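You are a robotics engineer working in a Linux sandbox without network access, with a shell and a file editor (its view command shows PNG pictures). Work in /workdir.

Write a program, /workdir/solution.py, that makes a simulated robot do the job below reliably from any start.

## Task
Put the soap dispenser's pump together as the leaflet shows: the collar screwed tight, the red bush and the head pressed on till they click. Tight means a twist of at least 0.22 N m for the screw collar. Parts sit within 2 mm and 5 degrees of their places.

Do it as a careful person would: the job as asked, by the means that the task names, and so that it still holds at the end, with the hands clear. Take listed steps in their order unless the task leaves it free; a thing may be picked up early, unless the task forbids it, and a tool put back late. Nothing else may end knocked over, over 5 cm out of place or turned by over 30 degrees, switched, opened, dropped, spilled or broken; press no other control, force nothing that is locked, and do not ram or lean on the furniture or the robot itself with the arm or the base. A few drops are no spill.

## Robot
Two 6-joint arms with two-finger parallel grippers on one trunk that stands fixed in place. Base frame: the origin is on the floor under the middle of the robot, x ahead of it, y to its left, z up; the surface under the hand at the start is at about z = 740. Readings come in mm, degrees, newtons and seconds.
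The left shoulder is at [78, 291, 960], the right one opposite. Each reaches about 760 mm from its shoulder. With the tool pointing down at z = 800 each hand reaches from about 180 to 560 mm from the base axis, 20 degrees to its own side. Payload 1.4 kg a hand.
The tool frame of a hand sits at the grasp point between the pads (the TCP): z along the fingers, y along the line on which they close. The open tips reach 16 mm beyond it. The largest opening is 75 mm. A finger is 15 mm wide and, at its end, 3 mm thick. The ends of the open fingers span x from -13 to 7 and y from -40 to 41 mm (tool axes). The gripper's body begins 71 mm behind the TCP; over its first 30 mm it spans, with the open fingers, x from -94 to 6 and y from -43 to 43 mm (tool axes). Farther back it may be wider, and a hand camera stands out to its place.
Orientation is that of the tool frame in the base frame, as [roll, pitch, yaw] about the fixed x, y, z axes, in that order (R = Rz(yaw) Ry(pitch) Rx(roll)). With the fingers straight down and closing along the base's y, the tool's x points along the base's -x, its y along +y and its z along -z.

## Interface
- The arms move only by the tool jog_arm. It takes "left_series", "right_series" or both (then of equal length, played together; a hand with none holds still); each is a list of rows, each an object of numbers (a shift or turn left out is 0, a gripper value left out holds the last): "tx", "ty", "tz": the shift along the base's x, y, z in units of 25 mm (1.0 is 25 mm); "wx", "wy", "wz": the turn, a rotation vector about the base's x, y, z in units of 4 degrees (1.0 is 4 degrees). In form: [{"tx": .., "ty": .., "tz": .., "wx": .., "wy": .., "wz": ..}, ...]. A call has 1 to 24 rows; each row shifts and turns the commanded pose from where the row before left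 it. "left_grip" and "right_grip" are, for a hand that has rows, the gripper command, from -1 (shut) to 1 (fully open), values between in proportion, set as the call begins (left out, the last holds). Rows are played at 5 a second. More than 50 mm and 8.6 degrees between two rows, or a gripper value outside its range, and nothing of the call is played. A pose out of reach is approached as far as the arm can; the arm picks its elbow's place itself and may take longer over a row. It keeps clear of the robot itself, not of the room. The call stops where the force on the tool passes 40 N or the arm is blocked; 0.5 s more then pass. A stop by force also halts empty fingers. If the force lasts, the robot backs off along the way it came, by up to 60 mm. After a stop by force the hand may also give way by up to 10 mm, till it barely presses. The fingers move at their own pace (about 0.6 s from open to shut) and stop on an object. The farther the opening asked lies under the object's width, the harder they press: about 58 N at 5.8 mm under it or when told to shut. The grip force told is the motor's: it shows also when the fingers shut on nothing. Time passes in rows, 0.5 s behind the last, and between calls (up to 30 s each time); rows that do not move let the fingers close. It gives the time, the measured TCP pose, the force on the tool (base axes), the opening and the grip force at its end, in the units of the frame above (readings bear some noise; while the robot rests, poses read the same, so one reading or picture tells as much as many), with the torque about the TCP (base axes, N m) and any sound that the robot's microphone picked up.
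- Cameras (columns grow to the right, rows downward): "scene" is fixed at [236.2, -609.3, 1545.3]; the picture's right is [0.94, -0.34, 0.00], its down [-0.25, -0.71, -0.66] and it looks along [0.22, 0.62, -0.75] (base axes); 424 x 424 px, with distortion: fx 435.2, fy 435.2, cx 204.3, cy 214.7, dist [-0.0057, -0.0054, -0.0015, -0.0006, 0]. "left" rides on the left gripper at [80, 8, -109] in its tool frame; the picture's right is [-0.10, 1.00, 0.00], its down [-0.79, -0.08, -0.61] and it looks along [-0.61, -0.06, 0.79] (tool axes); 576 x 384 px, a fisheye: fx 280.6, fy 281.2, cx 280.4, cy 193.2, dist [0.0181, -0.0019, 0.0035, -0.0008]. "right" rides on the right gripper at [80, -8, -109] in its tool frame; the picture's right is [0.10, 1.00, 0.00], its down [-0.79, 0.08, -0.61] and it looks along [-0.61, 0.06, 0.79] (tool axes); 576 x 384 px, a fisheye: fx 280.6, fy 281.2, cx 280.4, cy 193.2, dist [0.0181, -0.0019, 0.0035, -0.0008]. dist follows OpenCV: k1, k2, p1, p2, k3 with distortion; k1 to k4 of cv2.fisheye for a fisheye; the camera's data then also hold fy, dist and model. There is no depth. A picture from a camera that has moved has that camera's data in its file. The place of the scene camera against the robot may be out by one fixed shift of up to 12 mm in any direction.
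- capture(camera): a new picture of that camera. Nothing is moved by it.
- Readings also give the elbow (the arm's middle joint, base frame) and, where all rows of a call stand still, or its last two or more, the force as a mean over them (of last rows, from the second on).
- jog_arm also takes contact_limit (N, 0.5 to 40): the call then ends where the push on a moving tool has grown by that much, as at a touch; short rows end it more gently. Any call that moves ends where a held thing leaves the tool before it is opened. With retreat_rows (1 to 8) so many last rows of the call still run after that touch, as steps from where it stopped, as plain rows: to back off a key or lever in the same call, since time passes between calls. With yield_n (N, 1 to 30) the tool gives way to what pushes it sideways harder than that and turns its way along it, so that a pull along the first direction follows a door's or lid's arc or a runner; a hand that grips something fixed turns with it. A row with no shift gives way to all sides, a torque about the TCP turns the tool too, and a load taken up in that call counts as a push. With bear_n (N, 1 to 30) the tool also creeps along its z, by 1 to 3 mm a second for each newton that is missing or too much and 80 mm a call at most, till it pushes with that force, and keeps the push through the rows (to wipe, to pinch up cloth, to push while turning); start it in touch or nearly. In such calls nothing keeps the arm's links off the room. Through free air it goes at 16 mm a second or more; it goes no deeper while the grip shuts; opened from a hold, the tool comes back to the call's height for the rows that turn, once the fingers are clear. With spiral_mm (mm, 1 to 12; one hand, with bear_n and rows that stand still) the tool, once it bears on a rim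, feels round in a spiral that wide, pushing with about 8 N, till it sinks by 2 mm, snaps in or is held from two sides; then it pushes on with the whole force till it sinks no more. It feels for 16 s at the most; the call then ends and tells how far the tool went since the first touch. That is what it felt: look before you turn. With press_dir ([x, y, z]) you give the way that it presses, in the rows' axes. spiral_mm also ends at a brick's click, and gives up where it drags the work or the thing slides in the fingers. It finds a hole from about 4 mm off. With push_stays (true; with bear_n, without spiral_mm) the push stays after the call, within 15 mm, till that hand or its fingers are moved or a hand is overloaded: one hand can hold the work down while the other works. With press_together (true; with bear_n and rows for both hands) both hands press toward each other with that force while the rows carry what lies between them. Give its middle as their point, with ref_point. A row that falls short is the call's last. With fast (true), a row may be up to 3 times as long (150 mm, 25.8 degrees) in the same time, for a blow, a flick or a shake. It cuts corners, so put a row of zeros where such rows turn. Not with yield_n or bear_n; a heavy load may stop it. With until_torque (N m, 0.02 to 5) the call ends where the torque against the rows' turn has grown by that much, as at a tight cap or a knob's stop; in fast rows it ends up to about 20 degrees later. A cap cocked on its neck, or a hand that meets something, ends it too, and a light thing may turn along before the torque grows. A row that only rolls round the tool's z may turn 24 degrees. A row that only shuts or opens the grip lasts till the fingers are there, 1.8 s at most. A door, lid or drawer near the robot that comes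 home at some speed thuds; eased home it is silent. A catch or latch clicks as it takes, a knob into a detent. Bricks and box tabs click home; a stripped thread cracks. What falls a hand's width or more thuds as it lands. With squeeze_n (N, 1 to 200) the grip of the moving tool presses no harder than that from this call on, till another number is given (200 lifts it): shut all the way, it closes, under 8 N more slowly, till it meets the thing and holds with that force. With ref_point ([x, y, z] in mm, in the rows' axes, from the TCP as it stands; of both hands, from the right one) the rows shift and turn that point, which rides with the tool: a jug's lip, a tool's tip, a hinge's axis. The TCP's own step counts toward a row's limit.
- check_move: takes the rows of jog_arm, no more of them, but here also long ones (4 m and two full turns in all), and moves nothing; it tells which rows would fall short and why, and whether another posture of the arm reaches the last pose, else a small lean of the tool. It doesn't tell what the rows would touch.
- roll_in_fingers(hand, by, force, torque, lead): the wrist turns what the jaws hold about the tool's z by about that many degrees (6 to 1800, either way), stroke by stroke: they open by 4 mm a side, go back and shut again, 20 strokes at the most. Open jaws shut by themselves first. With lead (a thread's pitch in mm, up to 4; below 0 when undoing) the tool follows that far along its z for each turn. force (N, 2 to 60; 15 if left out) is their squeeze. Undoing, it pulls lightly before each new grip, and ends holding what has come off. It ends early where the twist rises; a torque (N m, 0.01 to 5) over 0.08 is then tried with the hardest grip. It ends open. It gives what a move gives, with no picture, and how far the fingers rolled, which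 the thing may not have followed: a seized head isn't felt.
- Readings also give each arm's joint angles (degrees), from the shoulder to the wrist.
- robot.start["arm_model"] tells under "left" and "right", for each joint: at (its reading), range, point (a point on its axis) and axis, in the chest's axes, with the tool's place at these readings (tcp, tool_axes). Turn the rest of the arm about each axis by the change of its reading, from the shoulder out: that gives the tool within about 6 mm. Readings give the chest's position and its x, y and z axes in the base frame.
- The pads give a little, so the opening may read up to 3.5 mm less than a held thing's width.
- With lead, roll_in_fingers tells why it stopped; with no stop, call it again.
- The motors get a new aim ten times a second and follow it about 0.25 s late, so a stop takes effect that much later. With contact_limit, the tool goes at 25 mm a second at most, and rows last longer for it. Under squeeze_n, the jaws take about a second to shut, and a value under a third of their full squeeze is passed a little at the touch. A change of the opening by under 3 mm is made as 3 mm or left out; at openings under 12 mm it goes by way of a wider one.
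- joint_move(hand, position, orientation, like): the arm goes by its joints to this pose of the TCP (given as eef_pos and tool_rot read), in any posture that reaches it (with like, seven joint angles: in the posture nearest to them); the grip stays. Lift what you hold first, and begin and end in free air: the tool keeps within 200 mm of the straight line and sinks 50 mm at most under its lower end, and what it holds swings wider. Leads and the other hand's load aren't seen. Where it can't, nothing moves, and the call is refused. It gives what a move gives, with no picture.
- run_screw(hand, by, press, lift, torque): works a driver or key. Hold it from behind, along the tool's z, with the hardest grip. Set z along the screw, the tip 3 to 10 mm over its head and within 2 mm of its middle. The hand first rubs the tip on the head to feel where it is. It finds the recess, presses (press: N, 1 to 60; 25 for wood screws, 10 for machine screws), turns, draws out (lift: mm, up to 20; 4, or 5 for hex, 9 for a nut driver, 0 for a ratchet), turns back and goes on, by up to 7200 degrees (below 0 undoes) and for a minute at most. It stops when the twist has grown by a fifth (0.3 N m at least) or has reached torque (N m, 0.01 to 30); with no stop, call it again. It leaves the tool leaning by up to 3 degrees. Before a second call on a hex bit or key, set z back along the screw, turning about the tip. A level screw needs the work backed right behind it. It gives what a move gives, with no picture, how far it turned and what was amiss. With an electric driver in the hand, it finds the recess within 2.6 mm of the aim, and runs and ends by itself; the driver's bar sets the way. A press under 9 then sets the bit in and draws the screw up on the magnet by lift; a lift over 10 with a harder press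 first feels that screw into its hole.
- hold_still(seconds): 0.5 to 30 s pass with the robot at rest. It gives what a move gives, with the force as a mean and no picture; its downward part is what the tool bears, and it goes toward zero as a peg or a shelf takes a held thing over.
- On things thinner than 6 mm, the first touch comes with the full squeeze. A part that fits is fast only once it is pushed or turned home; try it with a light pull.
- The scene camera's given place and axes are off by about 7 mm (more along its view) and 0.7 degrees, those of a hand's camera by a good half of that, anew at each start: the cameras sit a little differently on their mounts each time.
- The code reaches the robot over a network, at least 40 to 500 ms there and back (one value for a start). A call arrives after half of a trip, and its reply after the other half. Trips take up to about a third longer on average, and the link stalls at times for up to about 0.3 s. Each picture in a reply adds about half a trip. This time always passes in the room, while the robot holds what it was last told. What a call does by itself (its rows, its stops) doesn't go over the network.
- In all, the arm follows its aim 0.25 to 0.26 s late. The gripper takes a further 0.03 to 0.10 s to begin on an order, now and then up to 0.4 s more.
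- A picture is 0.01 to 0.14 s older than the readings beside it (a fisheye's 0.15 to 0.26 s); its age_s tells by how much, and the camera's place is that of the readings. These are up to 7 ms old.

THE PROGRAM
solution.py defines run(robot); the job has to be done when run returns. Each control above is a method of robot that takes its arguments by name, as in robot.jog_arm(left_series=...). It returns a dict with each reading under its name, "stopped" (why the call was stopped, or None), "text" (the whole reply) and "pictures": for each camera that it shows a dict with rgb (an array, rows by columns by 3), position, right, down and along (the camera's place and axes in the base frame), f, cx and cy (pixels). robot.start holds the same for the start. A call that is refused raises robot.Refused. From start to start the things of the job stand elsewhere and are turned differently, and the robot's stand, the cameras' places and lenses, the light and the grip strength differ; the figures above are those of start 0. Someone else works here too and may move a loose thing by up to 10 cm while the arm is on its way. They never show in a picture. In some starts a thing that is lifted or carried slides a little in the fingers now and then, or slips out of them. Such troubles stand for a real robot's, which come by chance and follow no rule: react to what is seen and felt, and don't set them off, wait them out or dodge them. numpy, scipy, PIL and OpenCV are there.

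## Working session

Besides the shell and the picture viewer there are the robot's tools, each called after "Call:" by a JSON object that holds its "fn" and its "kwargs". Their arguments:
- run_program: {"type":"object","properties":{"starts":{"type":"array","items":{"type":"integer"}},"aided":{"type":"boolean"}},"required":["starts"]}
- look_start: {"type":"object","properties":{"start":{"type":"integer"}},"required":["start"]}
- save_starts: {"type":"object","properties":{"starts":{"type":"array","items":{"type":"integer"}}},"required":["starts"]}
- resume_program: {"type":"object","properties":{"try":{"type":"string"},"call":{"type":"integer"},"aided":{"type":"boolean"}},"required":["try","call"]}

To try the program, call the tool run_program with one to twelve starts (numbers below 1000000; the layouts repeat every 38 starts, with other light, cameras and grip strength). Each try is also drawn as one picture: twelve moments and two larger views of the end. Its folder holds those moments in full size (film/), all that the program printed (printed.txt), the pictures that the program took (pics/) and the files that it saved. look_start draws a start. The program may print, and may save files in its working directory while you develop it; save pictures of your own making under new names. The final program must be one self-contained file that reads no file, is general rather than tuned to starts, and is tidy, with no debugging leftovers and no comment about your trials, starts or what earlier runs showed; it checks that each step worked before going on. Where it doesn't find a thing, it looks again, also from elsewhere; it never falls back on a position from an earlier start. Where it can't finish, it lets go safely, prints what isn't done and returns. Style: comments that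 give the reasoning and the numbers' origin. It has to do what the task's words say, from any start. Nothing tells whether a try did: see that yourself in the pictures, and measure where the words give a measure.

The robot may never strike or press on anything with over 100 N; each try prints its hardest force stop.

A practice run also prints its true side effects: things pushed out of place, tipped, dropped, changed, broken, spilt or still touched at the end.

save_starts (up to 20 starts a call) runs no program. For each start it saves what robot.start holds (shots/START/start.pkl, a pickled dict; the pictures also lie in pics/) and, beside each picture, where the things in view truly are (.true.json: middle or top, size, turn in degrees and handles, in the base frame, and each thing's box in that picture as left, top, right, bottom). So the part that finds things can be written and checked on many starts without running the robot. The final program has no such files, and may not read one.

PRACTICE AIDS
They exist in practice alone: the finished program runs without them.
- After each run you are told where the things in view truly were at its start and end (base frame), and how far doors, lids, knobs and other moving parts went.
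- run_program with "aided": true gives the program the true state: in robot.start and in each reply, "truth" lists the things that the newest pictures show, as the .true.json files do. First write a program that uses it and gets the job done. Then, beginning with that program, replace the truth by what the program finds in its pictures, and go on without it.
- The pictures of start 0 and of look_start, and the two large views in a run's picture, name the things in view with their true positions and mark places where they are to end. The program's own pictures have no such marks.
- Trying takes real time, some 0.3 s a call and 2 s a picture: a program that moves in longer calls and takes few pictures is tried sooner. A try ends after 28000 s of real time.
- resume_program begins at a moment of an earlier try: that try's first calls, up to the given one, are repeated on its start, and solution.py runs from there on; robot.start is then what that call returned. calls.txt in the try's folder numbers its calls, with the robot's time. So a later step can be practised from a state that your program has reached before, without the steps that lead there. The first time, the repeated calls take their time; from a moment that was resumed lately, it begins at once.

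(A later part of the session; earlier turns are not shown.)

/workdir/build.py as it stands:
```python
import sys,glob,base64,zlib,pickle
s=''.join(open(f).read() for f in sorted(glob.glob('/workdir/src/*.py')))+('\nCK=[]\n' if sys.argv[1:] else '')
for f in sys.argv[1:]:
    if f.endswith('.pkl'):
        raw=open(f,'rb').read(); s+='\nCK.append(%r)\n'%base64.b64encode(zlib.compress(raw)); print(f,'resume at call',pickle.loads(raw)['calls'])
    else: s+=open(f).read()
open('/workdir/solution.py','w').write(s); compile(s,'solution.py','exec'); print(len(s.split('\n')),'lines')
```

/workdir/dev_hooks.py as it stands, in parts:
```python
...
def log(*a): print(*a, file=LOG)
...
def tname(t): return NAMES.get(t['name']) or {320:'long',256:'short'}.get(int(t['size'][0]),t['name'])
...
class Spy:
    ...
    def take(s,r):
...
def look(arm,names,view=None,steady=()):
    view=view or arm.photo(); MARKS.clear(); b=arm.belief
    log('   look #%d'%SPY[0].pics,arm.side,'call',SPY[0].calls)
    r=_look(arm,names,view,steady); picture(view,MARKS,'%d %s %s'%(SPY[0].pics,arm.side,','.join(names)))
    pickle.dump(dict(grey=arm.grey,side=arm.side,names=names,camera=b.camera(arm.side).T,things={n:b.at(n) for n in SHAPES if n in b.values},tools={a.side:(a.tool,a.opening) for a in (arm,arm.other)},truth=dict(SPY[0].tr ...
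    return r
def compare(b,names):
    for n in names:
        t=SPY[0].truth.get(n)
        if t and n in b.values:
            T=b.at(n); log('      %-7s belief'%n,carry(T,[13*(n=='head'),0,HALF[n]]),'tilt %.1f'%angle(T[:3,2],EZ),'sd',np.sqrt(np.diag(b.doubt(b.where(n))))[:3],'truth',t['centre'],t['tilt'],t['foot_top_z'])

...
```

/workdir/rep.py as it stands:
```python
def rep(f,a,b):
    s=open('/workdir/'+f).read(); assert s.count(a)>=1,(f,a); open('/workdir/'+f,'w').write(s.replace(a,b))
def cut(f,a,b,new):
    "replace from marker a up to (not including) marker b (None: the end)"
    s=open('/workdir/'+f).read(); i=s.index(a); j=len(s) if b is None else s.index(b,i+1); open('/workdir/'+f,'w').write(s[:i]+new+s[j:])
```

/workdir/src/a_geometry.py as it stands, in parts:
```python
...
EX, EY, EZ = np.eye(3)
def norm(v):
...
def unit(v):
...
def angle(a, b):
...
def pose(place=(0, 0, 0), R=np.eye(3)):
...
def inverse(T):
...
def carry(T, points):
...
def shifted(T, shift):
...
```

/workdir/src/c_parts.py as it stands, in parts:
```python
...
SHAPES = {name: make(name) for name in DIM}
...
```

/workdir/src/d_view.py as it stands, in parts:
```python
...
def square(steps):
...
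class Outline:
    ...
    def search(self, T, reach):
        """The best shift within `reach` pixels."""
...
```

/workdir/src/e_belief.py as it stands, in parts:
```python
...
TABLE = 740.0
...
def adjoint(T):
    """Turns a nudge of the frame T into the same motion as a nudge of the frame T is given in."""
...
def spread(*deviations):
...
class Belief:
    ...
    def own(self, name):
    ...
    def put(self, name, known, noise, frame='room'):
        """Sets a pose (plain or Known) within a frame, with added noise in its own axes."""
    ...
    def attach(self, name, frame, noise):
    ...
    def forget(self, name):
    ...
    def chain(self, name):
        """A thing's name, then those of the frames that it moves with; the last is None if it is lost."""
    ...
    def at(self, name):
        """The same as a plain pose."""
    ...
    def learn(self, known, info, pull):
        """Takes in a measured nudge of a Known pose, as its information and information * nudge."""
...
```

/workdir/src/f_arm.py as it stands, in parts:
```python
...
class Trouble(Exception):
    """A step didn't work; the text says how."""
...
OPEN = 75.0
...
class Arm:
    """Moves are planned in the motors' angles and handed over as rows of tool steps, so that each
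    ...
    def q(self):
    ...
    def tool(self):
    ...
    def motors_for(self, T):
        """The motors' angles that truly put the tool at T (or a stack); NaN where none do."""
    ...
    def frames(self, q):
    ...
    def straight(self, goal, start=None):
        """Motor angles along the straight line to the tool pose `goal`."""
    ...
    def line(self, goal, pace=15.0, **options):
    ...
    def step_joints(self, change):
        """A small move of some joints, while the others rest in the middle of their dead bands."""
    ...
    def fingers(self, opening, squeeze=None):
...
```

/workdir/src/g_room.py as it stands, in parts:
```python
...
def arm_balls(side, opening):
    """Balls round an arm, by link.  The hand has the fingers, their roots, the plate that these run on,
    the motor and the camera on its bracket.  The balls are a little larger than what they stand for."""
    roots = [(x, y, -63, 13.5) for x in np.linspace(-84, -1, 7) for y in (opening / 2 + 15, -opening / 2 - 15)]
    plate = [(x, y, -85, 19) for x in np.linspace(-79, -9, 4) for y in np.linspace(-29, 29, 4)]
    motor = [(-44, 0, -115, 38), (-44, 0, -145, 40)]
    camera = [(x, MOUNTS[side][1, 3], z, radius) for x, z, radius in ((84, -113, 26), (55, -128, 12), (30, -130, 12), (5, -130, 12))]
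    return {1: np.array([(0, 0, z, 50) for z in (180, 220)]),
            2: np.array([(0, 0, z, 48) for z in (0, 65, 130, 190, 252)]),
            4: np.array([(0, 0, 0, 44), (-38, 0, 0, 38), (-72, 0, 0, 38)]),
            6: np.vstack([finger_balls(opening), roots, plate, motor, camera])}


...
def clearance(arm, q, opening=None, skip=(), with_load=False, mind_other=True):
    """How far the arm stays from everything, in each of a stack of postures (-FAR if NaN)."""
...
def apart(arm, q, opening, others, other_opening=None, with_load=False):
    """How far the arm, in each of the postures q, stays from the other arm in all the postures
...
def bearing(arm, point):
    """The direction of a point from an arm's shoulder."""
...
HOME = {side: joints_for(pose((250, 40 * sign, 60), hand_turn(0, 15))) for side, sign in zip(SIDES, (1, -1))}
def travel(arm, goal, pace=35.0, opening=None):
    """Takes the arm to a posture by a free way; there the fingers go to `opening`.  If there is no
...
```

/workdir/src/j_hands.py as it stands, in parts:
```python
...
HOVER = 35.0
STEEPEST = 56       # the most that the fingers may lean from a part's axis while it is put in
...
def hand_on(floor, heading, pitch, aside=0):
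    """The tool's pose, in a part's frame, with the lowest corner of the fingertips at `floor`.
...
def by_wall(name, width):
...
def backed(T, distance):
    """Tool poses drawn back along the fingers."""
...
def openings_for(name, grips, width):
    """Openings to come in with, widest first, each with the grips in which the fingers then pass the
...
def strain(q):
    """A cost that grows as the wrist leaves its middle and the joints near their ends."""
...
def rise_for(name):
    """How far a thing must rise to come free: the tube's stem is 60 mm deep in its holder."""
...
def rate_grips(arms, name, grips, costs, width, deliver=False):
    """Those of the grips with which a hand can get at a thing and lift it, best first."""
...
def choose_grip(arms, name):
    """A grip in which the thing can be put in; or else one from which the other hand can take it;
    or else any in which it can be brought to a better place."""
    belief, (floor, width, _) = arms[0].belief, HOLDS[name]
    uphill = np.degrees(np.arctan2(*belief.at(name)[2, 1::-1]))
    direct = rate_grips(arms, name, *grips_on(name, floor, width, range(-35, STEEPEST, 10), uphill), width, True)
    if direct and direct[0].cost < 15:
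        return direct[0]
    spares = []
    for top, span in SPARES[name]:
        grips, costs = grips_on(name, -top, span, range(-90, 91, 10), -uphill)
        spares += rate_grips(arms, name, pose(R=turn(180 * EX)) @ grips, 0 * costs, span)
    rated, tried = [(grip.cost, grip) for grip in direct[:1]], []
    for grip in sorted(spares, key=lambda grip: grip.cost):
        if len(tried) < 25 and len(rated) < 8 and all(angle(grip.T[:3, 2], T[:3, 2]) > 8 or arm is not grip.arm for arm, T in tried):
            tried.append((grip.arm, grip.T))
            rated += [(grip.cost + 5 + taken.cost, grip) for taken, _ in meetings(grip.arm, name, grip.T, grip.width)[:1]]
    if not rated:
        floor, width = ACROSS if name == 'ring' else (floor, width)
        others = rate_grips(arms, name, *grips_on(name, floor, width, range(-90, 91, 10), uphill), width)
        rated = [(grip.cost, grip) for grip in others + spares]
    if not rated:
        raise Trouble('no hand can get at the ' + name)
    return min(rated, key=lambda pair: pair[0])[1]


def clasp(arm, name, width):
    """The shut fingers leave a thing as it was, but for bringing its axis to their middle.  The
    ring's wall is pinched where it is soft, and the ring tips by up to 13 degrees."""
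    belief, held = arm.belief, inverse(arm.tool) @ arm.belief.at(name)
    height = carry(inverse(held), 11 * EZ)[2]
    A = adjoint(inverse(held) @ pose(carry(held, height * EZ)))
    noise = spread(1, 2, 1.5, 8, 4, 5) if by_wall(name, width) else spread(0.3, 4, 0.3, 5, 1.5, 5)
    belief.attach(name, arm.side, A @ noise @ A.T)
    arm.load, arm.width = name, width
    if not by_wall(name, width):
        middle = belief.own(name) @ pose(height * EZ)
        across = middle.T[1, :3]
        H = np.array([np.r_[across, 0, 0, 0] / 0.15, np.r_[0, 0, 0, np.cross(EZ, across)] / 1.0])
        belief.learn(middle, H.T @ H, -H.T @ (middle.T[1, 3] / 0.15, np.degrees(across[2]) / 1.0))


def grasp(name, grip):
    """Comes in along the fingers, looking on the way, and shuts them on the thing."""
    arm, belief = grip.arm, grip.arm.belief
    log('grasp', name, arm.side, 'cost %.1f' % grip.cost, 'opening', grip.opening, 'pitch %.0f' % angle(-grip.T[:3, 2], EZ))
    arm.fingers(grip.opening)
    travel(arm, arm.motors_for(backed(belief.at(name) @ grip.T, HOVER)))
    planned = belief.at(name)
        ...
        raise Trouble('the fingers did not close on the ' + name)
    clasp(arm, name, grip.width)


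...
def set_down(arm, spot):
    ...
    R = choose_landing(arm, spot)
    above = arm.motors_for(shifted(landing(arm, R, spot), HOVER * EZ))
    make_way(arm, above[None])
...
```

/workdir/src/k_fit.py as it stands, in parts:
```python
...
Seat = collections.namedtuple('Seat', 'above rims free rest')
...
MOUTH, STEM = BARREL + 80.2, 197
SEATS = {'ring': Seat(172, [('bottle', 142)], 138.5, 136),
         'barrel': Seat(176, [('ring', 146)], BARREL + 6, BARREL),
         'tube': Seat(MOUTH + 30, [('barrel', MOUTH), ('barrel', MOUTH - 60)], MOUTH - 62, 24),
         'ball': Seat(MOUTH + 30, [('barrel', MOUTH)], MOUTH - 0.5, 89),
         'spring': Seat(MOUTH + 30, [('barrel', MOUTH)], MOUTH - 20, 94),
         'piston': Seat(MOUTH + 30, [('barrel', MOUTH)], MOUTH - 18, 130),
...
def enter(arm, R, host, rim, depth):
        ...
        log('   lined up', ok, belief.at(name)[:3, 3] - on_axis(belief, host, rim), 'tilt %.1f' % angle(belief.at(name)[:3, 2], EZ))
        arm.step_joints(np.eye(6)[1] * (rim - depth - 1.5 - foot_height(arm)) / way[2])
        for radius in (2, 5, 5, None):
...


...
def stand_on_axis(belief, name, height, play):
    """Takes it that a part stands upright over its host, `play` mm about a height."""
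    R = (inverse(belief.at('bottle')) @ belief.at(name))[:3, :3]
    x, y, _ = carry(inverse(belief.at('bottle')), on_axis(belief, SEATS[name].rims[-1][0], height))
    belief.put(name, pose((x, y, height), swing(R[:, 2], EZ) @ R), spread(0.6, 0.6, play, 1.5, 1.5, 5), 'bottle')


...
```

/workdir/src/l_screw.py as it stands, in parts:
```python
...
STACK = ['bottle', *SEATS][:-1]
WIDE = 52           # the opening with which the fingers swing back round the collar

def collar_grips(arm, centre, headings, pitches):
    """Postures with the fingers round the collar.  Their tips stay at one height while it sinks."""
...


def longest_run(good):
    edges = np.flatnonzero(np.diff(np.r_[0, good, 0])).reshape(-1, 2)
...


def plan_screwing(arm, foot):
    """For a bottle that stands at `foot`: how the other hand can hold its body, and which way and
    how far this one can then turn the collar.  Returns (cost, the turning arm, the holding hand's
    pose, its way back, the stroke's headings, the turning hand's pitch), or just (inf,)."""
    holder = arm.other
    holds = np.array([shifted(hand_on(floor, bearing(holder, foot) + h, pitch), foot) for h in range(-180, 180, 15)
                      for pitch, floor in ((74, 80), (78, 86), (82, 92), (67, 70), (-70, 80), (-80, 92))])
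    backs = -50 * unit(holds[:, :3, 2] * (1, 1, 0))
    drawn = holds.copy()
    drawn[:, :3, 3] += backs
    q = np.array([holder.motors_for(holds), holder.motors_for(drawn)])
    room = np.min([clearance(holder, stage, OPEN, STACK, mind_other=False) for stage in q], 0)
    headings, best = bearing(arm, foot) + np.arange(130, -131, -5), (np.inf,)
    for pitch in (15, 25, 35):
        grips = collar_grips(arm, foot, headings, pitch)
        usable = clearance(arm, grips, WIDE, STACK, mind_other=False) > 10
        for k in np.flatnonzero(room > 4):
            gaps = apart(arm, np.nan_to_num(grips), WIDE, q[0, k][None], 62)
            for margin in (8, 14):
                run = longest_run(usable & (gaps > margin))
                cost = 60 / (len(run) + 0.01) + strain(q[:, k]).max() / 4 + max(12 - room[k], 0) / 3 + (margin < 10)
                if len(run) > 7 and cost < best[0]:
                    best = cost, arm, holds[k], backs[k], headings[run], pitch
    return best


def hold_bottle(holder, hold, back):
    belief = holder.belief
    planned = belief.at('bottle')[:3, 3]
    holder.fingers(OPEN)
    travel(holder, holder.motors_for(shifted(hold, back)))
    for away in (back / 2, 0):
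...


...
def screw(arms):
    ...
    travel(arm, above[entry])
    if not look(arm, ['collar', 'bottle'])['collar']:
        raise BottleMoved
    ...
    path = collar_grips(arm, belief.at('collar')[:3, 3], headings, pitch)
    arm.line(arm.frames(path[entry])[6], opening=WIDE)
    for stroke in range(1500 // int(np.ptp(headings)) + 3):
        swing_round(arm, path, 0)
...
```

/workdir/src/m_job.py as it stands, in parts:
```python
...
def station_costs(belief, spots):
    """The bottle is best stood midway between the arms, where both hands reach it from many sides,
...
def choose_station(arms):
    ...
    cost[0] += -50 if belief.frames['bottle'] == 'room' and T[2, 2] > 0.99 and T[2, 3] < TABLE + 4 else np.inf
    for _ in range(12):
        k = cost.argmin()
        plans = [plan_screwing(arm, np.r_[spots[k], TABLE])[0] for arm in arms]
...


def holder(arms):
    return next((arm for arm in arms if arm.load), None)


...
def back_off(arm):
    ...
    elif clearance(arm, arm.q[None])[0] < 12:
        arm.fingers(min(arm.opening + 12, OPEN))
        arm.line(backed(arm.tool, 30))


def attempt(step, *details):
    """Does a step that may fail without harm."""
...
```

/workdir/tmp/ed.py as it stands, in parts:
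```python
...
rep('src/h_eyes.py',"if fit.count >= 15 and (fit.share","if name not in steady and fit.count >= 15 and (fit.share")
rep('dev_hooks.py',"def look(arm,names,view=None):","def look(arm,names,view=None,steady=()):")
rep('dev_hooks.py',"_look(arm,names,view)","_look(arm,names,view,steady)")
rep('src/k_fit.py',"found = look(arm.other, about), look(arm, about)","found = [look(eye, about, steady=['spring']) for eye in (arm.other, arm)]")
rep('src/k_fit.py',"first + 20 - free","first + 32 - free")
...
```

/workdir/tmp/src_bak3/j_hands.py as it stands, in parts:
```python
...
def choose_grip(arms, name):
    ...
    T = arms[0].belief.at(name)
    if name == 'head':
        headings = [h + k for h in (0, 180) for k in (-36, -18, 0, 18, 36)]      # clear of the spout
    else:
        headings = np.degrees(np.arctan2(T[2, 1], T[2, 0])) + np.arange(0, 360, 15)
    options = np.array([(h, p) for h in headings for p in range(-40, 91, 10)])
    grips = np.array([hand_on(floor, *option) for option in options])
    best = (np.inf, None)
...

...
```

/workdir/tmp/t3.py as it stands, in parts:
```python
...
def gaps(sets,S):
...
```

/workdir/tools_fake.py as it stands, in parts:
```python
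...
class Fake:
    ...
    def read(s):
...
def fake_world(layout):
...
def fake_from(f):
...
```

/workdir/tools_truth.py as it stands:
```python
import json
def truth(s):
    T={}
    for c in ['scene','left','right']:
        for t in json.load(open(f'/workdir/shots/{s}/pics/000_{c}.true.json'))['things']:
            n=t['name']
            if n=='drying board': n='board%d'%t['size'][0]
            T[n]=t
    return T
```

```bash
cd /workdir && cat > tmp/t4.py <<'E'
__name__='x'; exec(open('/workdir/tmp/t3.py').read())
S=[(qr,(q[k-2]+q[k-1])/2,k) for qr,q,k,t in d if k and 1<k<=len(q) and re.search(r'fall short: row %d\b'%k,t)] if (re:=__import__('re')) else 0
print(len(S))
def rep(sets):
    G=gaps(sets,S); g=np.array([x[0] for x in G]); print(np.percentile(g,[0,5,25,50,75,95,100]).round())
    return G
G=rep(lambda s:arm_balls(s,75))
for x in sorted(G,key=lambda x:-x[0])[:8]: print('%.0f'%x[0],[int(v) for v in x[1]],[int(v) for v in x[2]],x[3].round(),x[4])
from scipy.optimize import least_squares
def mk(p):
    def f(s):
        b=arm_balls(s,75); b[2]=np.array([(p[0],0,p[1],p[2]),(p[3],0,p[4],p[5]),(p[6],0,75,p[7]),(p[8],0,120,p[9]),(p[10],0,165,p[11]),(p[12],0,210,p[13]),(p[14],0,252,p[15])]); return b
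    return f
p0=np.array([0,0,50,-50,25,48,-45,42,-33,40,-22,40,-11,40,0,42.])
r=least_squares(lambda p:np.r_[[x[0] for x in gaps(mk(p),S)],(p-p0)/4],p0,loss='soft_l1',f_scale=6,diff_step=None,x_scale=1,max_nfev=12); print(r.x.round())
G=rep(mk(r.x))
for x in sorted(G,key=lambda x:-x[0])[:8]: print('%.0f'%x[0],[int(v) for v in x[1]],[int(v) for v in x[2]],x[3].round(),x[4])
S=[(np.array([20.41,59.08,89.59,52.45,-69.47,65.43]),np.array([-53.5,28.13,89.66,52.2,-32.29,-68.3]),0)]; print(gaps(mk(r.x),S))
E
python3 tmp/t4.py
```

```text
366 317 ["left hand would fall short: row 1, 2, 3, 4, 5, 6, 7, 8, 9, 10, 11, 12, 13, 14, 15, 16, 17, 18, 19, 20, 21 (row 1: the arm would meet the robot's body; short by 95.0 mm and 0.0 degrees; no clear postur", "left hand would fall short: row 1, 2, 3, 4, 5, 6, 7, 8, 9, 10, 11, 12, 13, 14, 15, 16, 17, 18, 19, 20, 21, 22, 23, 24 (row 1: the arm would meet the robot's body; short by 100.0 mm and 14.0 degrees; n"]
257
[-52. -22.  -9.   2.  20.  44.  56.]
56 [6, -84, 52, -63] [2, 0, 0, 130] [-67.  96. 137.] 4
56 [6, -84, 52, -63] [2, 0, 0, 0] [-63.  96.  26.] 4
51 [6, 2, 45, -33] [2, 0, 0, 0] [-43.  96.   2.] 5
50 [6, 6, -39, 14] [2, 0, 0, 65] [-98.  -8.  78.] 5
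50 [6, -70, 52, -63] [2, 0, 0, 65] [-44. 100.  40.] 5
50 [6, 6, -39, 14] [2, 0, 0, 0] [-57.  80.  14.] 5
50 [6, 6, -39, 14] [2, 0, 0, 0] [-85.  49.  14.] 5
50 [6, 6, 39, 14] [2, 0, 0, 130] [-68.  72. 122.] 5
[  2.  12.  52. -36.  38.  75. -43.  47. -36.  25. -28.  31.  -7.  37.   4.  47.]
[-40. -16.  -6.   0.   4.   8.  13.]
13 [6, -84, -52, -63] [2, -36, 0, 38] [-56.  99.  33.] 4
12 [6, -84, 52, -63] [2, -36, 0, 38] [-56.  87.  83.] 7
12 [6, -84, 52, -63] [2, -36, 0, 38] [-63.  96.  26.] 4
11 [6, 6, -39, 14] [2, -7, 0, 210] [-56.   3. 203.] 12
10 [6, -5, -39, 14] [2, -36, 0, 38] [-31.  86.  36.] 6
10 [6, -33, 43, -22] [2, -36, 0, 38] [-32.  87.  56.] 8
10 [6, -84, 52, -63] [2, -28, 0, 165] [-29.  48. 140.] 14
10 [6, -13, -40, 5] [2, -36, 0, 38] [-21.  83.  58.] 13
[(np.float64(-0.9844400042367383), (6, np.float64(-29.0), np.float64(-52.0), np.float64(-63.0)), (6, np.float64(84.0), np.float64(-8.0), np.float64(-113.0)), array([ 11.85, 125.06, 176.6 ]), 0)]
```

```bash
cd /workdir && rm -rf tmp/src_bak6 && cp -r src tmp/src_bak6 && python3 - <<'E'
from rep import rep,cut
rep('src/g_room.py',"""            2: np.array([(0, 0, z, 48) for z in (0, 65, 130, 190, 252)]),""",
"""            2: np.array([(0, 0, 10, 54), (-38, 0, 40, 78), (-42, 0, 90, 50), (-33, 0, 130, 42), (-23, 0, 170, 40),
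                         (-10, 0, 210, 42), (0, 0, 252, 48)]),""")
cut('src/l_screw.py',"def collar_grips","def longest_run",'''def collar_grips(arm, centre, headings, pitch, raised=0):
    """Postures with the fingers round the collar.  Their tips stay at one height while it sinks."""
    foot = np.r_[centre[:2], TABLE + raised]
    return arm.motors_for(np.array([shifted(hand_on(143, heading, pitch), foot) for heading in headings]))


''')
cut('src/l_screw.py',"def plan_screwing","def hold_bottle",'''def plan_screwing(arm, foot):
    """For a bottle that stands at `foot`: how the other hand can hold its body, and which way and
    how far this one can then turn the collar.  Returns (cost, the turning arm, the holding hand's
    pose, its way back, the stroke's headings, the turning hand's pitch), or just (inf,)."""
    holder = arm.other
    holds = np.array([shifted(hand_on(floor, bearing(holder, foot) + h, pitch), foot) for h in range(-180, 180, 15)
                      for pitch, floor in ((74, 80), (78, 86), (82, 92), (67, 70), (-70, 80), (-80, 92))])
    backs = -50 * unit(holds[:, :3, 2] * (1, 1, 0))
    drawn = holds.copy()
    drawn[:, :3, 3] += backs
    q = np.array([holder.motors_for(holds), holder.motors_for(drawn)])
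    room = np.min([clearance(holder, stage, OPEN, STACK, mind_other=False) for stage in q], 0)
    # A holding hand with its camera underneath sees the bottle poorly.
    costs = strain(q).max(0) / 4 + np.maximum(12 - room, 0) / 3 + (holds[:, 2, 0] < 0)
    headings, best = bearing(arm, foot) + np.arange(130, -131, -5), (np.inf,)
    for pitch in (15, 25, 35):
        # The turning hand must be able to rise from anywhere on its stroke.
        grips = np.array([collar_grips(arm, foot, headings, pitch, raised) for raised in (0, 25, 60)])
        usable = (clearance(arm, grips[0], WIDE, STACK, mind_other=False) > 10) & ~np.isnan(grips).any((0, 2))
        for k in np.flatnonzero((room > 4) & (costs < best[0] - 1)):
            gaps = np.zeros(len(headings))
            gaps[usable] = apart(arm, grips[:, usable].reshape(-1, 6), WIDE, q[0, k][None], 62).reshape(3, -1).min(0)
            for margin in (10, 15, 20, 25):
                run = longest_run(gaps > margin)
                cost = costs[k] + 40 / (len(run) + 0.01) + (25 - margin) / 5
                if len(run) > 8 and cost < best[0]:
                    best = cost, arm, holds[k], backs[k], headings[run], pitch
    return best


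''')
E
cat > tmp/t5.py <<'E'
exec(open('/workdir/tmp/cache.py').read())
import glob
for f in sorted(glob.glob('runs/04[26]_*/ck_screw.pkl')):
    robot,b,arms=fake_from(f); foot=b.at('bottle')[:3,3]; t0=time.time()
    print(f[5:16],foot[:2].round(),end=' ')
    for arm in arms:
        p=plan_screwing(arm,foot)
        if len(p)==1: print('| none',end=' '); continue
        _,_,hold,back,hs,pitch=p; h=arm.other.motors_for(hold)
        g=apart(arm,collar_grips(arm,foot,hs,pitch),WIDE,h[None],62); g2=apart(arm,collar_grips(arm,foot,hs,pitch,60),OPEN,np.array([h,arm.other.motors_for(shifted(hold,back))]),OPEN)
        print('| %s %.1f %.0f..%.0f p%d hold%+.0f gap %.0f/%.0f'%(arm.side[0],p[0],hs[0],hs[-1],pitch,np.sign(hold[2,0])*angle(-hold[:3,2],EZ),g.min(),g2.min()),end=' ')
    print('%.1fs'%(time.time()-t0))
E
python3 tmp/t5.py
```

```text
042_start2/ [337.   0.] | l 4.0 -42..-117 p35 hold+70 gap 25/34 | r 4.1 117..42 p35 hold+70 gap 25/34 2.2s
042_start4/ [340. -11.] | l 4.8 -43..-118 p35 hold+70 gap 26/34 | r 6.9 131..46 p35 hold-74 gap 11/18 1.8s
046_start0/ [323.  -1.] | l 4.9 -39..-114 p35 hold+70 gap 26/35 | r 3.8 114..39 p35 hold+70 gap 26/35 2.1s
046_start1/ [348.  -5.] | l 3.7 -27..-102 p35 hold+70 gap 26/35 | r 6.7 141..21 p25 hold-78 gap 10/21 2.9s
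046_start22 [351.   9.] | l 7.1 -45..-125 p35 hold-74 gap 10/17 | r 4.4 117..42 p35 hold+70 gap 26/34 2.9s
046_start6/ [345.  -5.] | l 9.4 -17..-127 p35 hold-74 gap 10/17 | r 5.5 101..26 p35 hold+70 gap 25/35 1.9s
046_start8/ [339. -72.] | l 7.2 -28..-128 p25 hold-78 gap 10/21 | r 6.3 144..29 p25 hold-78 gap 10/21 2.7s
```

```bash
cd /workdir && cat > tmp/t6.py <<'E'
exec(open('/workdir/tmp/cache.py').read())
from tools_truth import truth
src=open('/workdir/src/l_screw.py').read()
if sys.argv[1]=='x':
    exec(src.replace("((74, 80), (78, 86), (82, 92), (67, 70), (-70, 80), (-80, 92))","[(p,f) for p in (58,63,68,74,80,86) for f in (55,65,75,85,95)]"))
for s in [int(a) for a in sys.argv[2:]]:
    robot,b,arms=fake_world(s); t0=time.time(); print(s,end=' ')
    for t in truth(s).values():
        n=tname(t)
        if n not in b.values and n in SHAPES: b.put(n,pose([*t['centre'][:2],740]),spread(1,1,1,1,1,1))
    spots=square(np.arange(-140, 141, 10.0)) + (440, 0); cost=station_costs(b,spots)
    for _ in range(4):
        k=cost.argmin(); foot=np.r_[spots[k],TABLE]; p=min((plan_screwing(a,foot) for a in arms),key=lambda p:p[0])
        if len(p)>1:
            _,arm,hold,back,hs,pitch=p; g=apart(arm,collar_grips(arm,foot,hs,pitch),WIDE,arm.other.motors_for(hold)[None],62)
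            print('| %d,%d c%.0f %.1f %.0f p%d h%+.0f z%.0f g%.0f'%(*spots[k],cost[k],p[0],np.ptp(hs),pitch,np.sign(hold[2,0])*angle(-hold[:3,2],EZ),carry(hold,(7,0,15))[2]-740,g.min()),end=' ')
        else: print('| %d,%d none'%tuple(spots[k]),end=' ')
        cost[norm(spots-spots[k])<25]=np.inf
    print('%.0fs'%(time.time()-t0),flush=True)
E
export OMP_NUM_THREADS=1; python3 tmp/t6.py - 8 10 13 18 19 24 > tmp/o1 & python3 tmp/t6.py x 8 10 13 18 19 24 > tmp/o2; wait; cat tmp/o1 tmp/o2
```

```text
8 | 350,-70 c70 5.9 80 p35 h+70 z92 g26 | 320,-60 c75 5.3 85 p35 h+70 z92 g25 | 300,-40 c87 5.0 85 p35 h+70 z92 g25 | 330,-90 c96 5.8 85 p35 h+70 z92 g25 9s
10 | 340,-50 c59 5.0 85 p35 h+70 z92 g25 | 310,-40 c71 4.8 85 p35 h+70 z92 g25 | 340,-80 c82 7.0 65 p35 h-74 z80 g15 | 310,-70 c91 4.8 85 p35 h+70 z92 g25 5s
13 8 | 350,-70 c70 6.6 90 p35 h-74 z75 g16 | 320,-60 c75 6.5 125 p25 h-80 z95 g12 | 300,-40 c87 6.4 90 p35 h-74 z75 g15 | 330,-90 c96 6.4 85 p35 h-74 z75 g15 59s
10 | 340,-50 c59 6.6 80 p35 h-74 z75 g15 | 310,-40 c71 6.5 85 p35 h-74 z75 g16 | 340,-80 c82 7.2 75 p35 h-74 z75 g16 | 310,-70 c91 6.8 90 p35 h-74 z75 g15 52s
13 Traceback (most recent call last):
  File "/workdir/tmp/t6.py", line 13, in <module>
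    k=cost.argmin(); foot=np.r_[spots[k],TABLE]; p=min((plan_screwing(a,foot) for a in arms),key=lambda p:p[0])
                                                   ~~~^^^^^^^^^^^^^^^^^^^^^^^^^^^^^^^^^^^^^^^^^^^^^^^^^^^^^^^^^
  File "/workdir/tmp/t6.py", line 13, in <genexpr>
    k=cost.argmin(); foot=np.r_[spots[k],TABLE]; p=min((plan_screwing(a,foot) for a in arms),key=lambda p:p[0])
                                                        ~~~~~~~~~~~~~^^^^^^^^
  File "/workdir/src/l_screw.py", line 43, in plan_screwing
    gaps[usable] = apart(arm, grips[:, usable].reshape(-1, 6), WIDE, q[0, k][None], 62).reshape(3, -1).min(0)
                   ~~~~~^^^^^^^^^^^^^^^^^^^^^^^^^^^^^^^^^^^^^^^^^^^^^^^^^^^^^^^^^^^^^^^
  File "/workdir/src/g_room.py", line 107, in apart
    guarded = np.minimum(least(*read, mine=behind), least(*read, yours=behind))
                         ~~~~~^^^^^^^^^^^^^^^^^^^^
  File "/workdir/src/g_room.py", line 104, in least
    return (gaps.min(1).reshape(len(q), -1) - ours[1][:mine]).min(1)
            ~~~~~~~~~~~~~~~~~~~^^^^^^^^^^^^
ValueError: cannot reshape array of size 0 into shape (0,newaxis)
Traceback (most recent call last):
  File "/workdir/tmp/t6.py", line 13, in <module>
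    k=cost.argmin(); foot=np.r_[spots[k],TABLE]; p=min((plan_screwing(a,foot) for a in arms),key=lambda p:p[0])
                                                   ~~~^^^^^^^^^^^^^^^^^^^^^^^^^^^^^^^^^^^^^^^^^^^^^^^^^^^^^^^^^
  File "/workdir/tmp/t6.py", line 13, in <genexpr>
    k=cost.argmin(); foot=np.r_[spots[k],TABLE]; p=min((plan_screwing(a,foot) for a in arms),key=lambda p:p[0])
                                                        ~~~~~~~~~~~~~^^^^^^^^
  File "<string>", line 43, in plan_screwing
  File "/workdir/src/g_room.py", line 107, in apart
    guarded = np.minimum(least(*read, mine=behind), least(*read, yours=behind))
                         ~~~~~^^^^^^^^^^^^^^^^^^^^
  File "/workdir/src/g_room.py", line 104, in least
    return (gaps.min(1).reshape(len(q), -1) - ours[1][:mine]).min(1)
            ~~~~~~~~~~~~~~~~~~~^^^^^^^^^^^^
ValueError: cannot reshape array of size 0 into shape (0,newaxis)
```

```bash
cd /workdir && python3 - <<'E'
from rep import rep,cut
rep('src/l_screw.py',"np.flatnonzero((room > 4) & (costs < best[0] - 1)):","np.flatnonzero((room > 4) & (costs < best[0] - 1) & usable.any()):")
E
sed -i 's/for p in (58,63,68,74,80,86) for f in (55,65,75,85,95)/for p in (-55,-60,-65,-70,-76) for f in (60,70,80,90)/' tmp/t6.py
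export OMP_NUM_THREADS=1; python3 tmp/t6.py - 13 18 19 24 > tmp/o1 & python3 tmp/t6.py x 8 10 13 18 19 24 > tmp/o2; wait; cat tmp/o1 tmp/o2
```

```text
13 | 380,60 c68 6.9 80 p35 h+70 z92 g26 | 350,70 c70 5.9 80 p35 h+70 z92 g26 | 400,40 c83 5.2 85 p35 h+70 z92 g25 | 320,70 c83 5.4 85 p35 h+70 z92 g25 4s
18 | 400,10 c59 4.2 85 p35 h+70 z92 g26 | 390,40 c67 5.8 85 p35 h+70 z92 g25 | 350,70 c70 5.9 80 p35 h+70 z92 g26 | 400,-20 c72 3.9 85 p35 h+70 z92 g26 7s
19 | 420,0 c94 6.2 70 p35 h+70 z92 g26 | 430,30 c106 5.8 75 p35 h+70 z92 g26 | 450,0 c124 7.8 75 p35 h-74 z80 g12 | 440,60 c126 6.2 60 p35 h+70 z92 g25 5s
24 | 320,-80 c92 4.8 85 p35 h+70 z92 g25 | 300,60 c96 5.8 85 p35 h+70 z92 g25 | 350,-100 c100 5.3 70 p35 h+70 z92 g26 | 300,20 c104 3.5 85 p35 h+70 z92 g25 6s
8 | 350,-70 c70 5.8 50 p35 h+70 z102 g26 | 320,-60 c75 5.3 85 p35 h+70 z92 g25 | 300,-40 c87 4.6 145 p35 h+76 z103 g29 | 330,-90 c96 5.8 125 p35 h+70 z102 g15 19s
10 | 340,-50 c59 5.0 110 p35 h+70 z102 g15 | 310,-40 c71 4.8 85 p35 h+70 z92 g25 | 340,-80 c82 5.5 120 p35 h+70 z102 g15 | 310,-70 c91 4.8 85 p35 h+70 z92 g25 22s
13 | 380,60 c68 5.8 50 p35 h+70 z102 g26 | 350,70 c70 5.8 50 p35 h+70 z102 g26 | 400,40 c83 5.2 85 p35 h+70 z92 g25 | 320,70 c83 5.4 85 p35 h+70 z92 g25 16s
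18 | 400,10 c59 4.2 85 p35 h+70 z92 g26 | 390,40 c67 4.7 55 p35 h+65 z82 g25 | 350,70 c70 5.8 50 p35 h+70 z102 g26 | 400,-20 c72 3.9 85 p35 h+70 z92 g26 20s
19 | 420,0 c94 4.7 95 p35 h+70 z82 g25 | 430,30 c106 5.8 75 p35 h+70 z92 g26 | 450,0 c124 5.5 50 p35 h+65 z82 g27 | 440,60 c126 6.2 60 p35 h+70 z92 g25 13s
24 | 320,-80 c92 4.8 85 p35 h+70 z92 g25 | 300,60 c96 5.3 120 p35 h+70 z102 g15 | 350,-100 c100 4.9 50 p35 h+70 z102 g25 | 300,20 c104 3.0 140 p35 h+76 z103 g30 18s
```

```bash
cd /workdir && python3 - <<'E'
from rep import rep,cut
rep('src/l_screw.py',"((74, 80), (78, 86), (82, 92), (67, 70), (-70, 80), (-80, 92))])","((-65, 70), (-70, 70), (-70, 80), (-70, 90), (-76, 90), (74, 80), (82, 92))])")
rep('src/l_screw.py',"""                cost = costs[k] + 40 / (len(run) + 0.01) + (25 - margin) / 5
                if len(run) > 8 and cost < best[0]:""","""                cost = costs[k] + 25 / max(len(run) - 5, 1) + (25 - margin) / 5
                if len(run) > 9 and cost < best[0]:""")
cut('src/l_screw.py',"    above = arm.motors_for(","    if not look(arm, ['collar', 'bottle'])","""    above = collar_grips(arm, foot, headings, pitch, 60)
    entry = strain(above).argmin()
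    travel(arm.other, HOME[arm.other.side])
    travel(arm, above[entry], opening=WIDE)
""")
rep('src/l_screw.py',"""    arm.line(arm.frames(path[entry])[6], opening=WIDE)
    for stroke in range(1500 // int(np.ptp(headings)) + 3):""","""    arm.line(arm.frames(path[entry])[6], 10)
    # The thread takes about two turns.  The last 20 degrees of a stroke are kept for tightening.
    for stroke in range(1100 // int(np.ptp(headings[:-4])) + 3):""")
cut('src/m_job.py',"    for _ in range(12):\n        k = cost.argmin()","def holder","""    best = np.inf, None
    for _ in range(12):
        k = cost.argmin()
        if cost[k] + 80 < best[0]:
            screwing = min(plan_screwing(arm, np.r_[spots[k], TABLE])[0] for arm in arms)
            log('station', spots[k], cost[k], screwing)
            best = min(best, (cost[k] + 20 * screwing, k), key=lambda option: option[0])
            cost[norm(spots - spots[k]) < 25] = np.inf
    if best[0] > 900:
        raise Trouble('no room on the table to work on the bottle')
    return spots[best[1]] if best[1] else None


""")
rep('src/m_job.py',"""        arm.fingers(min(arm.opening + 12, OPEN))
        arm.line(backed(arm.tool, 30))
""","""        arm.fingers(min(arm.opening + 15, OPEN))
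        back = -arm.tool[:3, 2]
        goals = [shifted(arm.tool, 55 * way) for way in (back, EZ, unit(back + EZ), unit(back * (1, 1, 0.01)))]
        arm.line(max(goals, key=lambda goal: np.minimum(clearance(arm, arm.straight(goal)), 12).mean()), 8)
""")
rep('src/m_job.py',"""            for arm in arms:
                attempt(back_off, arm)
""","""            # The upper hand goes first, as the lower one may be steadying the bottle.
            for arm in sorted(arms, key=lambda arm: -arm.tool[2, 3]):
                attempt(back_off, arm)
""")
rep('src/k_fit.py',"""    R = (inverse(belief.at('bottle')) @ belief.at(name))[:3, :3]
""","""    R = (inverse(belief.at('bottle')) @ belief.at(name if name in belief.values else 'bottle'))[:3, :3]
""")
rep('src/k_fit.py',"Seat(MOUTH + 30, [('barrel', MOUTH)], MOUTH - 0.5, 89)","Seat(MOUTH + 30, [('barrel', MOUTH)], MOUTH + 4, 89)")
rep('src/k_fit.py',"""        arm.step_joints(np.eye(6)[1] * (rim""","""        # The ball is let fall from here.  Fingertips that followed it into the bore would catch there.
        if depth <= 0:
            return
        arm.step_joints(np.eye(6)[1] * (rim""")
rep('dev_hooks.py',"things={n:b.at(n) for n in SHAPES if n in b.values}","things={n:b.at(n) for n in SHAPES if b.chain(n)[-1]}")
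rep('dev_hooks.py',"if t and n in b.values:","if t and b.chain(n)[-1]:")
E
grep -n "def release" -A8 src/j_hands.py
```

```text
283:def release(arm, frame, noise, rise=HOVER):
284-    arm.belief.attach(arm.load, frame, noise)
285-    play, arm.load = 7 if by_wall(arm.load, arm.width) else 9, None
286-    arm.fingers(arm.width + play)
287-    arm.sag = np.zeros(6)
288-    arm.line(shifted(arm.tool, rise * EZ))
289-
290-
291-def landing(arm, R, spot):
```

```bash
cd /workdir && python3 - <<'E'
from rep import rep,cut
rep('src/j_hands.py',"""    arm.fingers(arm.width + play)
    arm.sag = np.zeros(6)
""","""    arm.fingers(arm.width + play)
    # Fingers that are stopped on their way open would lift what they press on.
    if arm.opening < arm.width + play - 3:
        arm.fingers(arm.opening - 0.5)
    arm.sag = np.zeros(6)
""")
E
cat tmp/g3.py; python3 build.py dev_hooks.py dev_run.py; python3 tmp/g3.py 25:head | cut -c1-160 | head -50
```

```text
exec(open('/workdir/tmp/cache.py').read())
log=lambda *a:0
np.set_printoptions(precision=1,suppress=True,linewidth=150)
for arg in sys.argv[1:]:
    s,n=arg.split(':')
    robot,b,arms=fake_world(int(s))
    b.put('bottle',pose([350,0,740]),0)
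    for m in SEATS:
        if m==n: break
        b.forget(m)
    T=b.at(n); print(T[:3,3],'spout',T[:3,0])
    floor,width,_=HOLDS[n]; uphill = np.degrees(np.arctan2(*T[2, 1::-1]))
    P=list(range(-90,91,10)); grips=grips_on(n, floor, width, P, uphill)[0]
    for arm in arms:
        stages = [backed(T @ grips, back) for back in (0, 6, 18, HOVER)] + [shifted(T @ grips, up * EZ) for up in (15, rise_for(n))]
        q = np.array([arm.motors_for(stage) for stage in stages]); ok=~np.isnan(q).any(2)
        o,p=openings_for(n,grips,width)[-1]
        room = np.array([clearance(arm, stage, o, [n], mind_other=False) for stage in q]).min(0)
        print(arm.side)
        for j,pitch in enumerate(P):
            row=''.join('#' if ok.all(0)[i] and p[i] and room[i]>.3 else 'c' if ok.all(0)[i] and p[i] else 'r' if ok.all(0)[i] else '.' if p[i] else ' ' for i in range(j,len(grips),len(P)))
            if set(row)-set('. '): print('%4d'%pitch,row)
2637 lines
[648.3  34.8 740. ] spout [-0.2 -1.   0. ]
left
  50 ...crrrr  .....      ...
  60 ..ccrrrrr .....      ...
  70 ..ccrrrrr  ...       ...
  80 ..ccrrrrr  ...       ...
  90 ..ccrrrrr  ...       ...
right
  50 ....    rr.....      ...
  60 ....   rrrcc...      ...
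  70 ....  rrrrrc..       ...
  80 ....  rrrrrc..       ...
  90 ....  rrrrrc..       ...
```

```bash
cd /workdir && cat > tmp/g4.py <<'E'
exec(open('/workdir/tmp/cache.py').read())
log=lambda *a:0
s,n=25,'head'
robot,b,arms=fake_world(int(s)); b.put('bottle',pose([350,0,740]),0)
for m in SEATS:
    if m==n: break
    b.forget(m)
T=b.at(n); P=list(range(40,60,2)); H=range(-180,180,4)
for floor in (13,16):
  grips=np.array([hand_on(floor,h+90+11.5,p) for h in H for p in P]); print('floor',floor)
  for arm in arms:
    stages = [backed(T @ grips, back) for back in (0, 6, 18, HOVER)] + [shifted(T @ grips, up * EZ) for up in (15, rise_for(n))]
    q = np.array([arm.motors_for(stage) for stage in stages]); ok=~np.isnan(q).any(2)
    o,p=openings_for(n,grips,32)[-1]
    room = np.array([clearance(arm, stage, o, [n], mind_other=False) for stage in q]).min(0)
    for j,pitch in enumerate(P):
        row=''.join('#' if ok.all(0)[i] and p[i] and room[i]>.3 else 'c' if ok.all(0)[i] and p[i] else 'R' if ok.all(0)[i] and room[i]>.3 else 'r' if ok.all(0)[i] else '.' if p[i] else ' ' for i in range(j,len(grips),len(P)))
        if set(row)-set('. '): print(arm.side[0],'%3d'%pitch,row[22:68])
print({k:b.at(k)[:3,3].round() for k in ('long','short','leaflet')})
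E
python3 tmp/g4.py
```

```text
floor 13
l  42 .........    RRRRRRRR          ...............
l  44 .........  rrRRRRRRRRRR         ..............
l  46 .........rrrrrRRRRRRRRRRR       ..............
l  48 ........crrrrrRRRRRRRRRRRR      ..............
l  50 .......cccrrrrrrrrrrrrrrrRR      .............
l  52 .......cccrrrrrrrrrrrrrrrRR      .............
l  54 ......ccccrrrrrrrrrrrrrrrrrr     .............
l  56 ......ccccrrrrrrrrrrrrrrrrrrr    .............
l  58 .....cccccrrrrrrrrrrrrrrrrrrr    .............
r  50 ..........                 RRrrrR#............
r  52 ..........               RRRRrrrr###..........
r  54 ..........              rrrrrrrrrcccc.........
r  56 ..........             rrrrrrrrrrccccc........
r  58 ..........            rrrrrrrrrrrcccccc.......
floor 16
l  42 ...........  RRRRRRRR          ...............
l  44 ...........rrRRRRRRRRRR        ...............
l  46 .........ccrrRRRRRRRRRRRR      ...............
l  48 ........cccrrrRRRRRRRRRRRR     ...............
l  50 .......#cccrrrRRRRRRRRRRRRR    ...............
l  52 .......ccccrrrrrrrrrrrrrrRR    ...............
l  54 ......cccccrrrrrrrrrrrrrrRRR   ...............
l  56 ......cccccrrrrrrrrrrrrrrrrrr  ...............
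l  58 .....ccccccrrrrrrrrrrrrrrrrrr  ...............
r  50 ...........                RRRR###............
r  52 ...........              RRRRrrcc###..........
r  54 ...........             RRRRRrrcc####.........
r  56 ...........            rrrrrrrrccccccc........
r  58 ...........           rrrrrrrrrcccccccc.......Traceback (most recent call last):
  File "/workdir/tmp/g4.py", line 19, in <module>
    print({k:b.at(k)[:3,3].round() for k in ('long','short','leaflet')})
             ~~~~^^^
  File "/workdir/src/e_belief.py", line 169, in at
    return self.at(self.frames[name]) @ self.values[name]
                   ~~~~~~~~~~~^^^^^^
KeyError: 'leaflet'
```

```bash
cd /workdir && python3 - <<'E'
from rep import rep,cut
rep('src/j_hands.py',"""        rated = [(grip.cost, grip) for grip in others + spares]
""","""        if name == 'head':
            # Its spout may lie across the way.  From the spout's end to its back it is 57 mm long.
            grips = np.array([hand_on(12, 90 * way, pitch, -12.6 * way) for way in (1, -1) for pitch in range(-35, STEEPEST, 3)])
            others += rate_grips(arms, name, grips, np.zeros(len(grips)), 57)
        rated = [(grip.cost, grip) for grip in others + spares]
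""")
cut('src/j_hands.py',"def clasp","def grasp",'''def clasp(name, grip):
    """The shut fingers leave a thing as it was, but for bringing it to their middle.  The ring's
    wall is pinched where it is soft, and the ring tips by up to 13 degrees."""
    arm, belief, soft = grip.arm, grip.arm.belief, by_wall(name, grip.width)
    held = inverse(arm.tool) @ belief.at(name)
    height = carry(inverse(held), 11 * EZ)[2]
    A = adjoint(inverse(held) @ pose(carry(held, height * EZ)))
    noise = spread(1, 2, 1.5, 8, 4, 5) if soft else spread(0.3, 4, 0.3, 5, 1.5, 5)
    belief.attach(name, arm.side, A @ noise @ A.T)
    arm.load, arm.width = name, grip.width
    if not soft:
        middle = belief.own(name) @ pose(height * EZ)
        across, off = middle.T[1, :3], middle.T[1, 3] - inverse(grip.T)[1, 3]
        H = np.array([np.r_[across, 0, 0, 0] / 0.15, np.r_[0, 0, 0, np.cross(EZ, across)] / 1.0])
        belief.learn(middle, H.T @ H, -H.T @ (off / 0.15, np.degrees(across[2]) / 1.0))


''')
rep('src/j_hands.py',"    clasp(arm, name, grip.width)","    clasp(name, grip)")
E
cat > tmp/g5.py <<'E'
exec(open('/workdir/tmp/cache.py').read())
Arm.photo=lambda s:None
def look(arm,names,*a,**k): return {n:True for n in names}
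s,n=25,'head'
robot,b,arms=fake_world(int(s)); b.put('bottle',pose([350,0,740]),0)
for m in SEATS:
    if m==n: break
    b.forget(m)
_g=grasp
def grasp(name,grip): robot.stop=grip.width-1; _g(name,grip)
take(arms,n)
E
python3 tmp/g5.py | cut -c1-150; export OMP_NUM_THREADS=1; python3 tmp/s2.py 8 13 > tmp/o1 & python3 tmp/s2.py 19 24; wait; cat tmp/o1; python3 build.py dev_hooks.py dev_run.py
```

```text
19 [420.   0.] r0 l2 r2 l2 r2 r2 l2 r2 l2 noroute 1 calls 186 45s
24 [320. -80.] r2 l2 r2 l2 r2 r2 l2 r2 r2 noroute 1 calls 196 37s
8 [300. -40.] r2 l2 r2 l2 r2 r2 l2 l2 l2 noroute 0 calls 193 37s
13 [350.  70.] l2 l2 r2 l2 r2 r2 l2 l0 l2 noroute 1 calls 193 51s
2642 linesTraceback (most recent call last):
  File "/workdir/tmp/g5.py", line 11, in <module>
    take(arms,n)
    ~~~~^^^^^^^^
  File "/workdir/src/m_job.py", line 82, in take
    locate(arms, name)
    ~~~~~~^^^^^^^^^^^^
  File "/workdir/src/i_find.py", line 368, in locate
    T, share = recognise(views, name) if views else (None, 0)
               ~~~~~~~~~^^^^^^^^^^^^^
  File "/workdir/src/i_find.py", line 278, in recognise
    belief, middle, colour = views[0].arm.belief, adjoint(pose(middle_of(name))), SHAPES[name][0].colour
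                             ^^^^^^^^^^^^
AttributeError: 'NoneType' object has no attribute 'arm'
```

```bash
cd /workdir && sed -i 's/^_g=grasp/locate=lambda *a:0\n_g=grasp/' tmp/g5.py && python3 tmp/g5.py | cut -c1-150
```

```text
grasp head left cost 4.7 opening 71 pitch 46
   at grip True [ 0.21  0.13  0.33 -0.01  0.07 -1.2 ]
   shut 56 0
   in hand head lean 46 tips 12.6 opening 56.0 [16.39 12.59 23.6 ]
   down [369.87 209.65 736.06] tilt 0 [0 0 0]
grasp head left cost 3.1 opening 46 pitch 15
   at grip True [ 0.08  0.36  0.22  0.05  0.1  -0.07]
   shut 31 0
   in hand head lean 15 tips 13.1 opening 31.0 [ 6.28 -0.   28.85]
```

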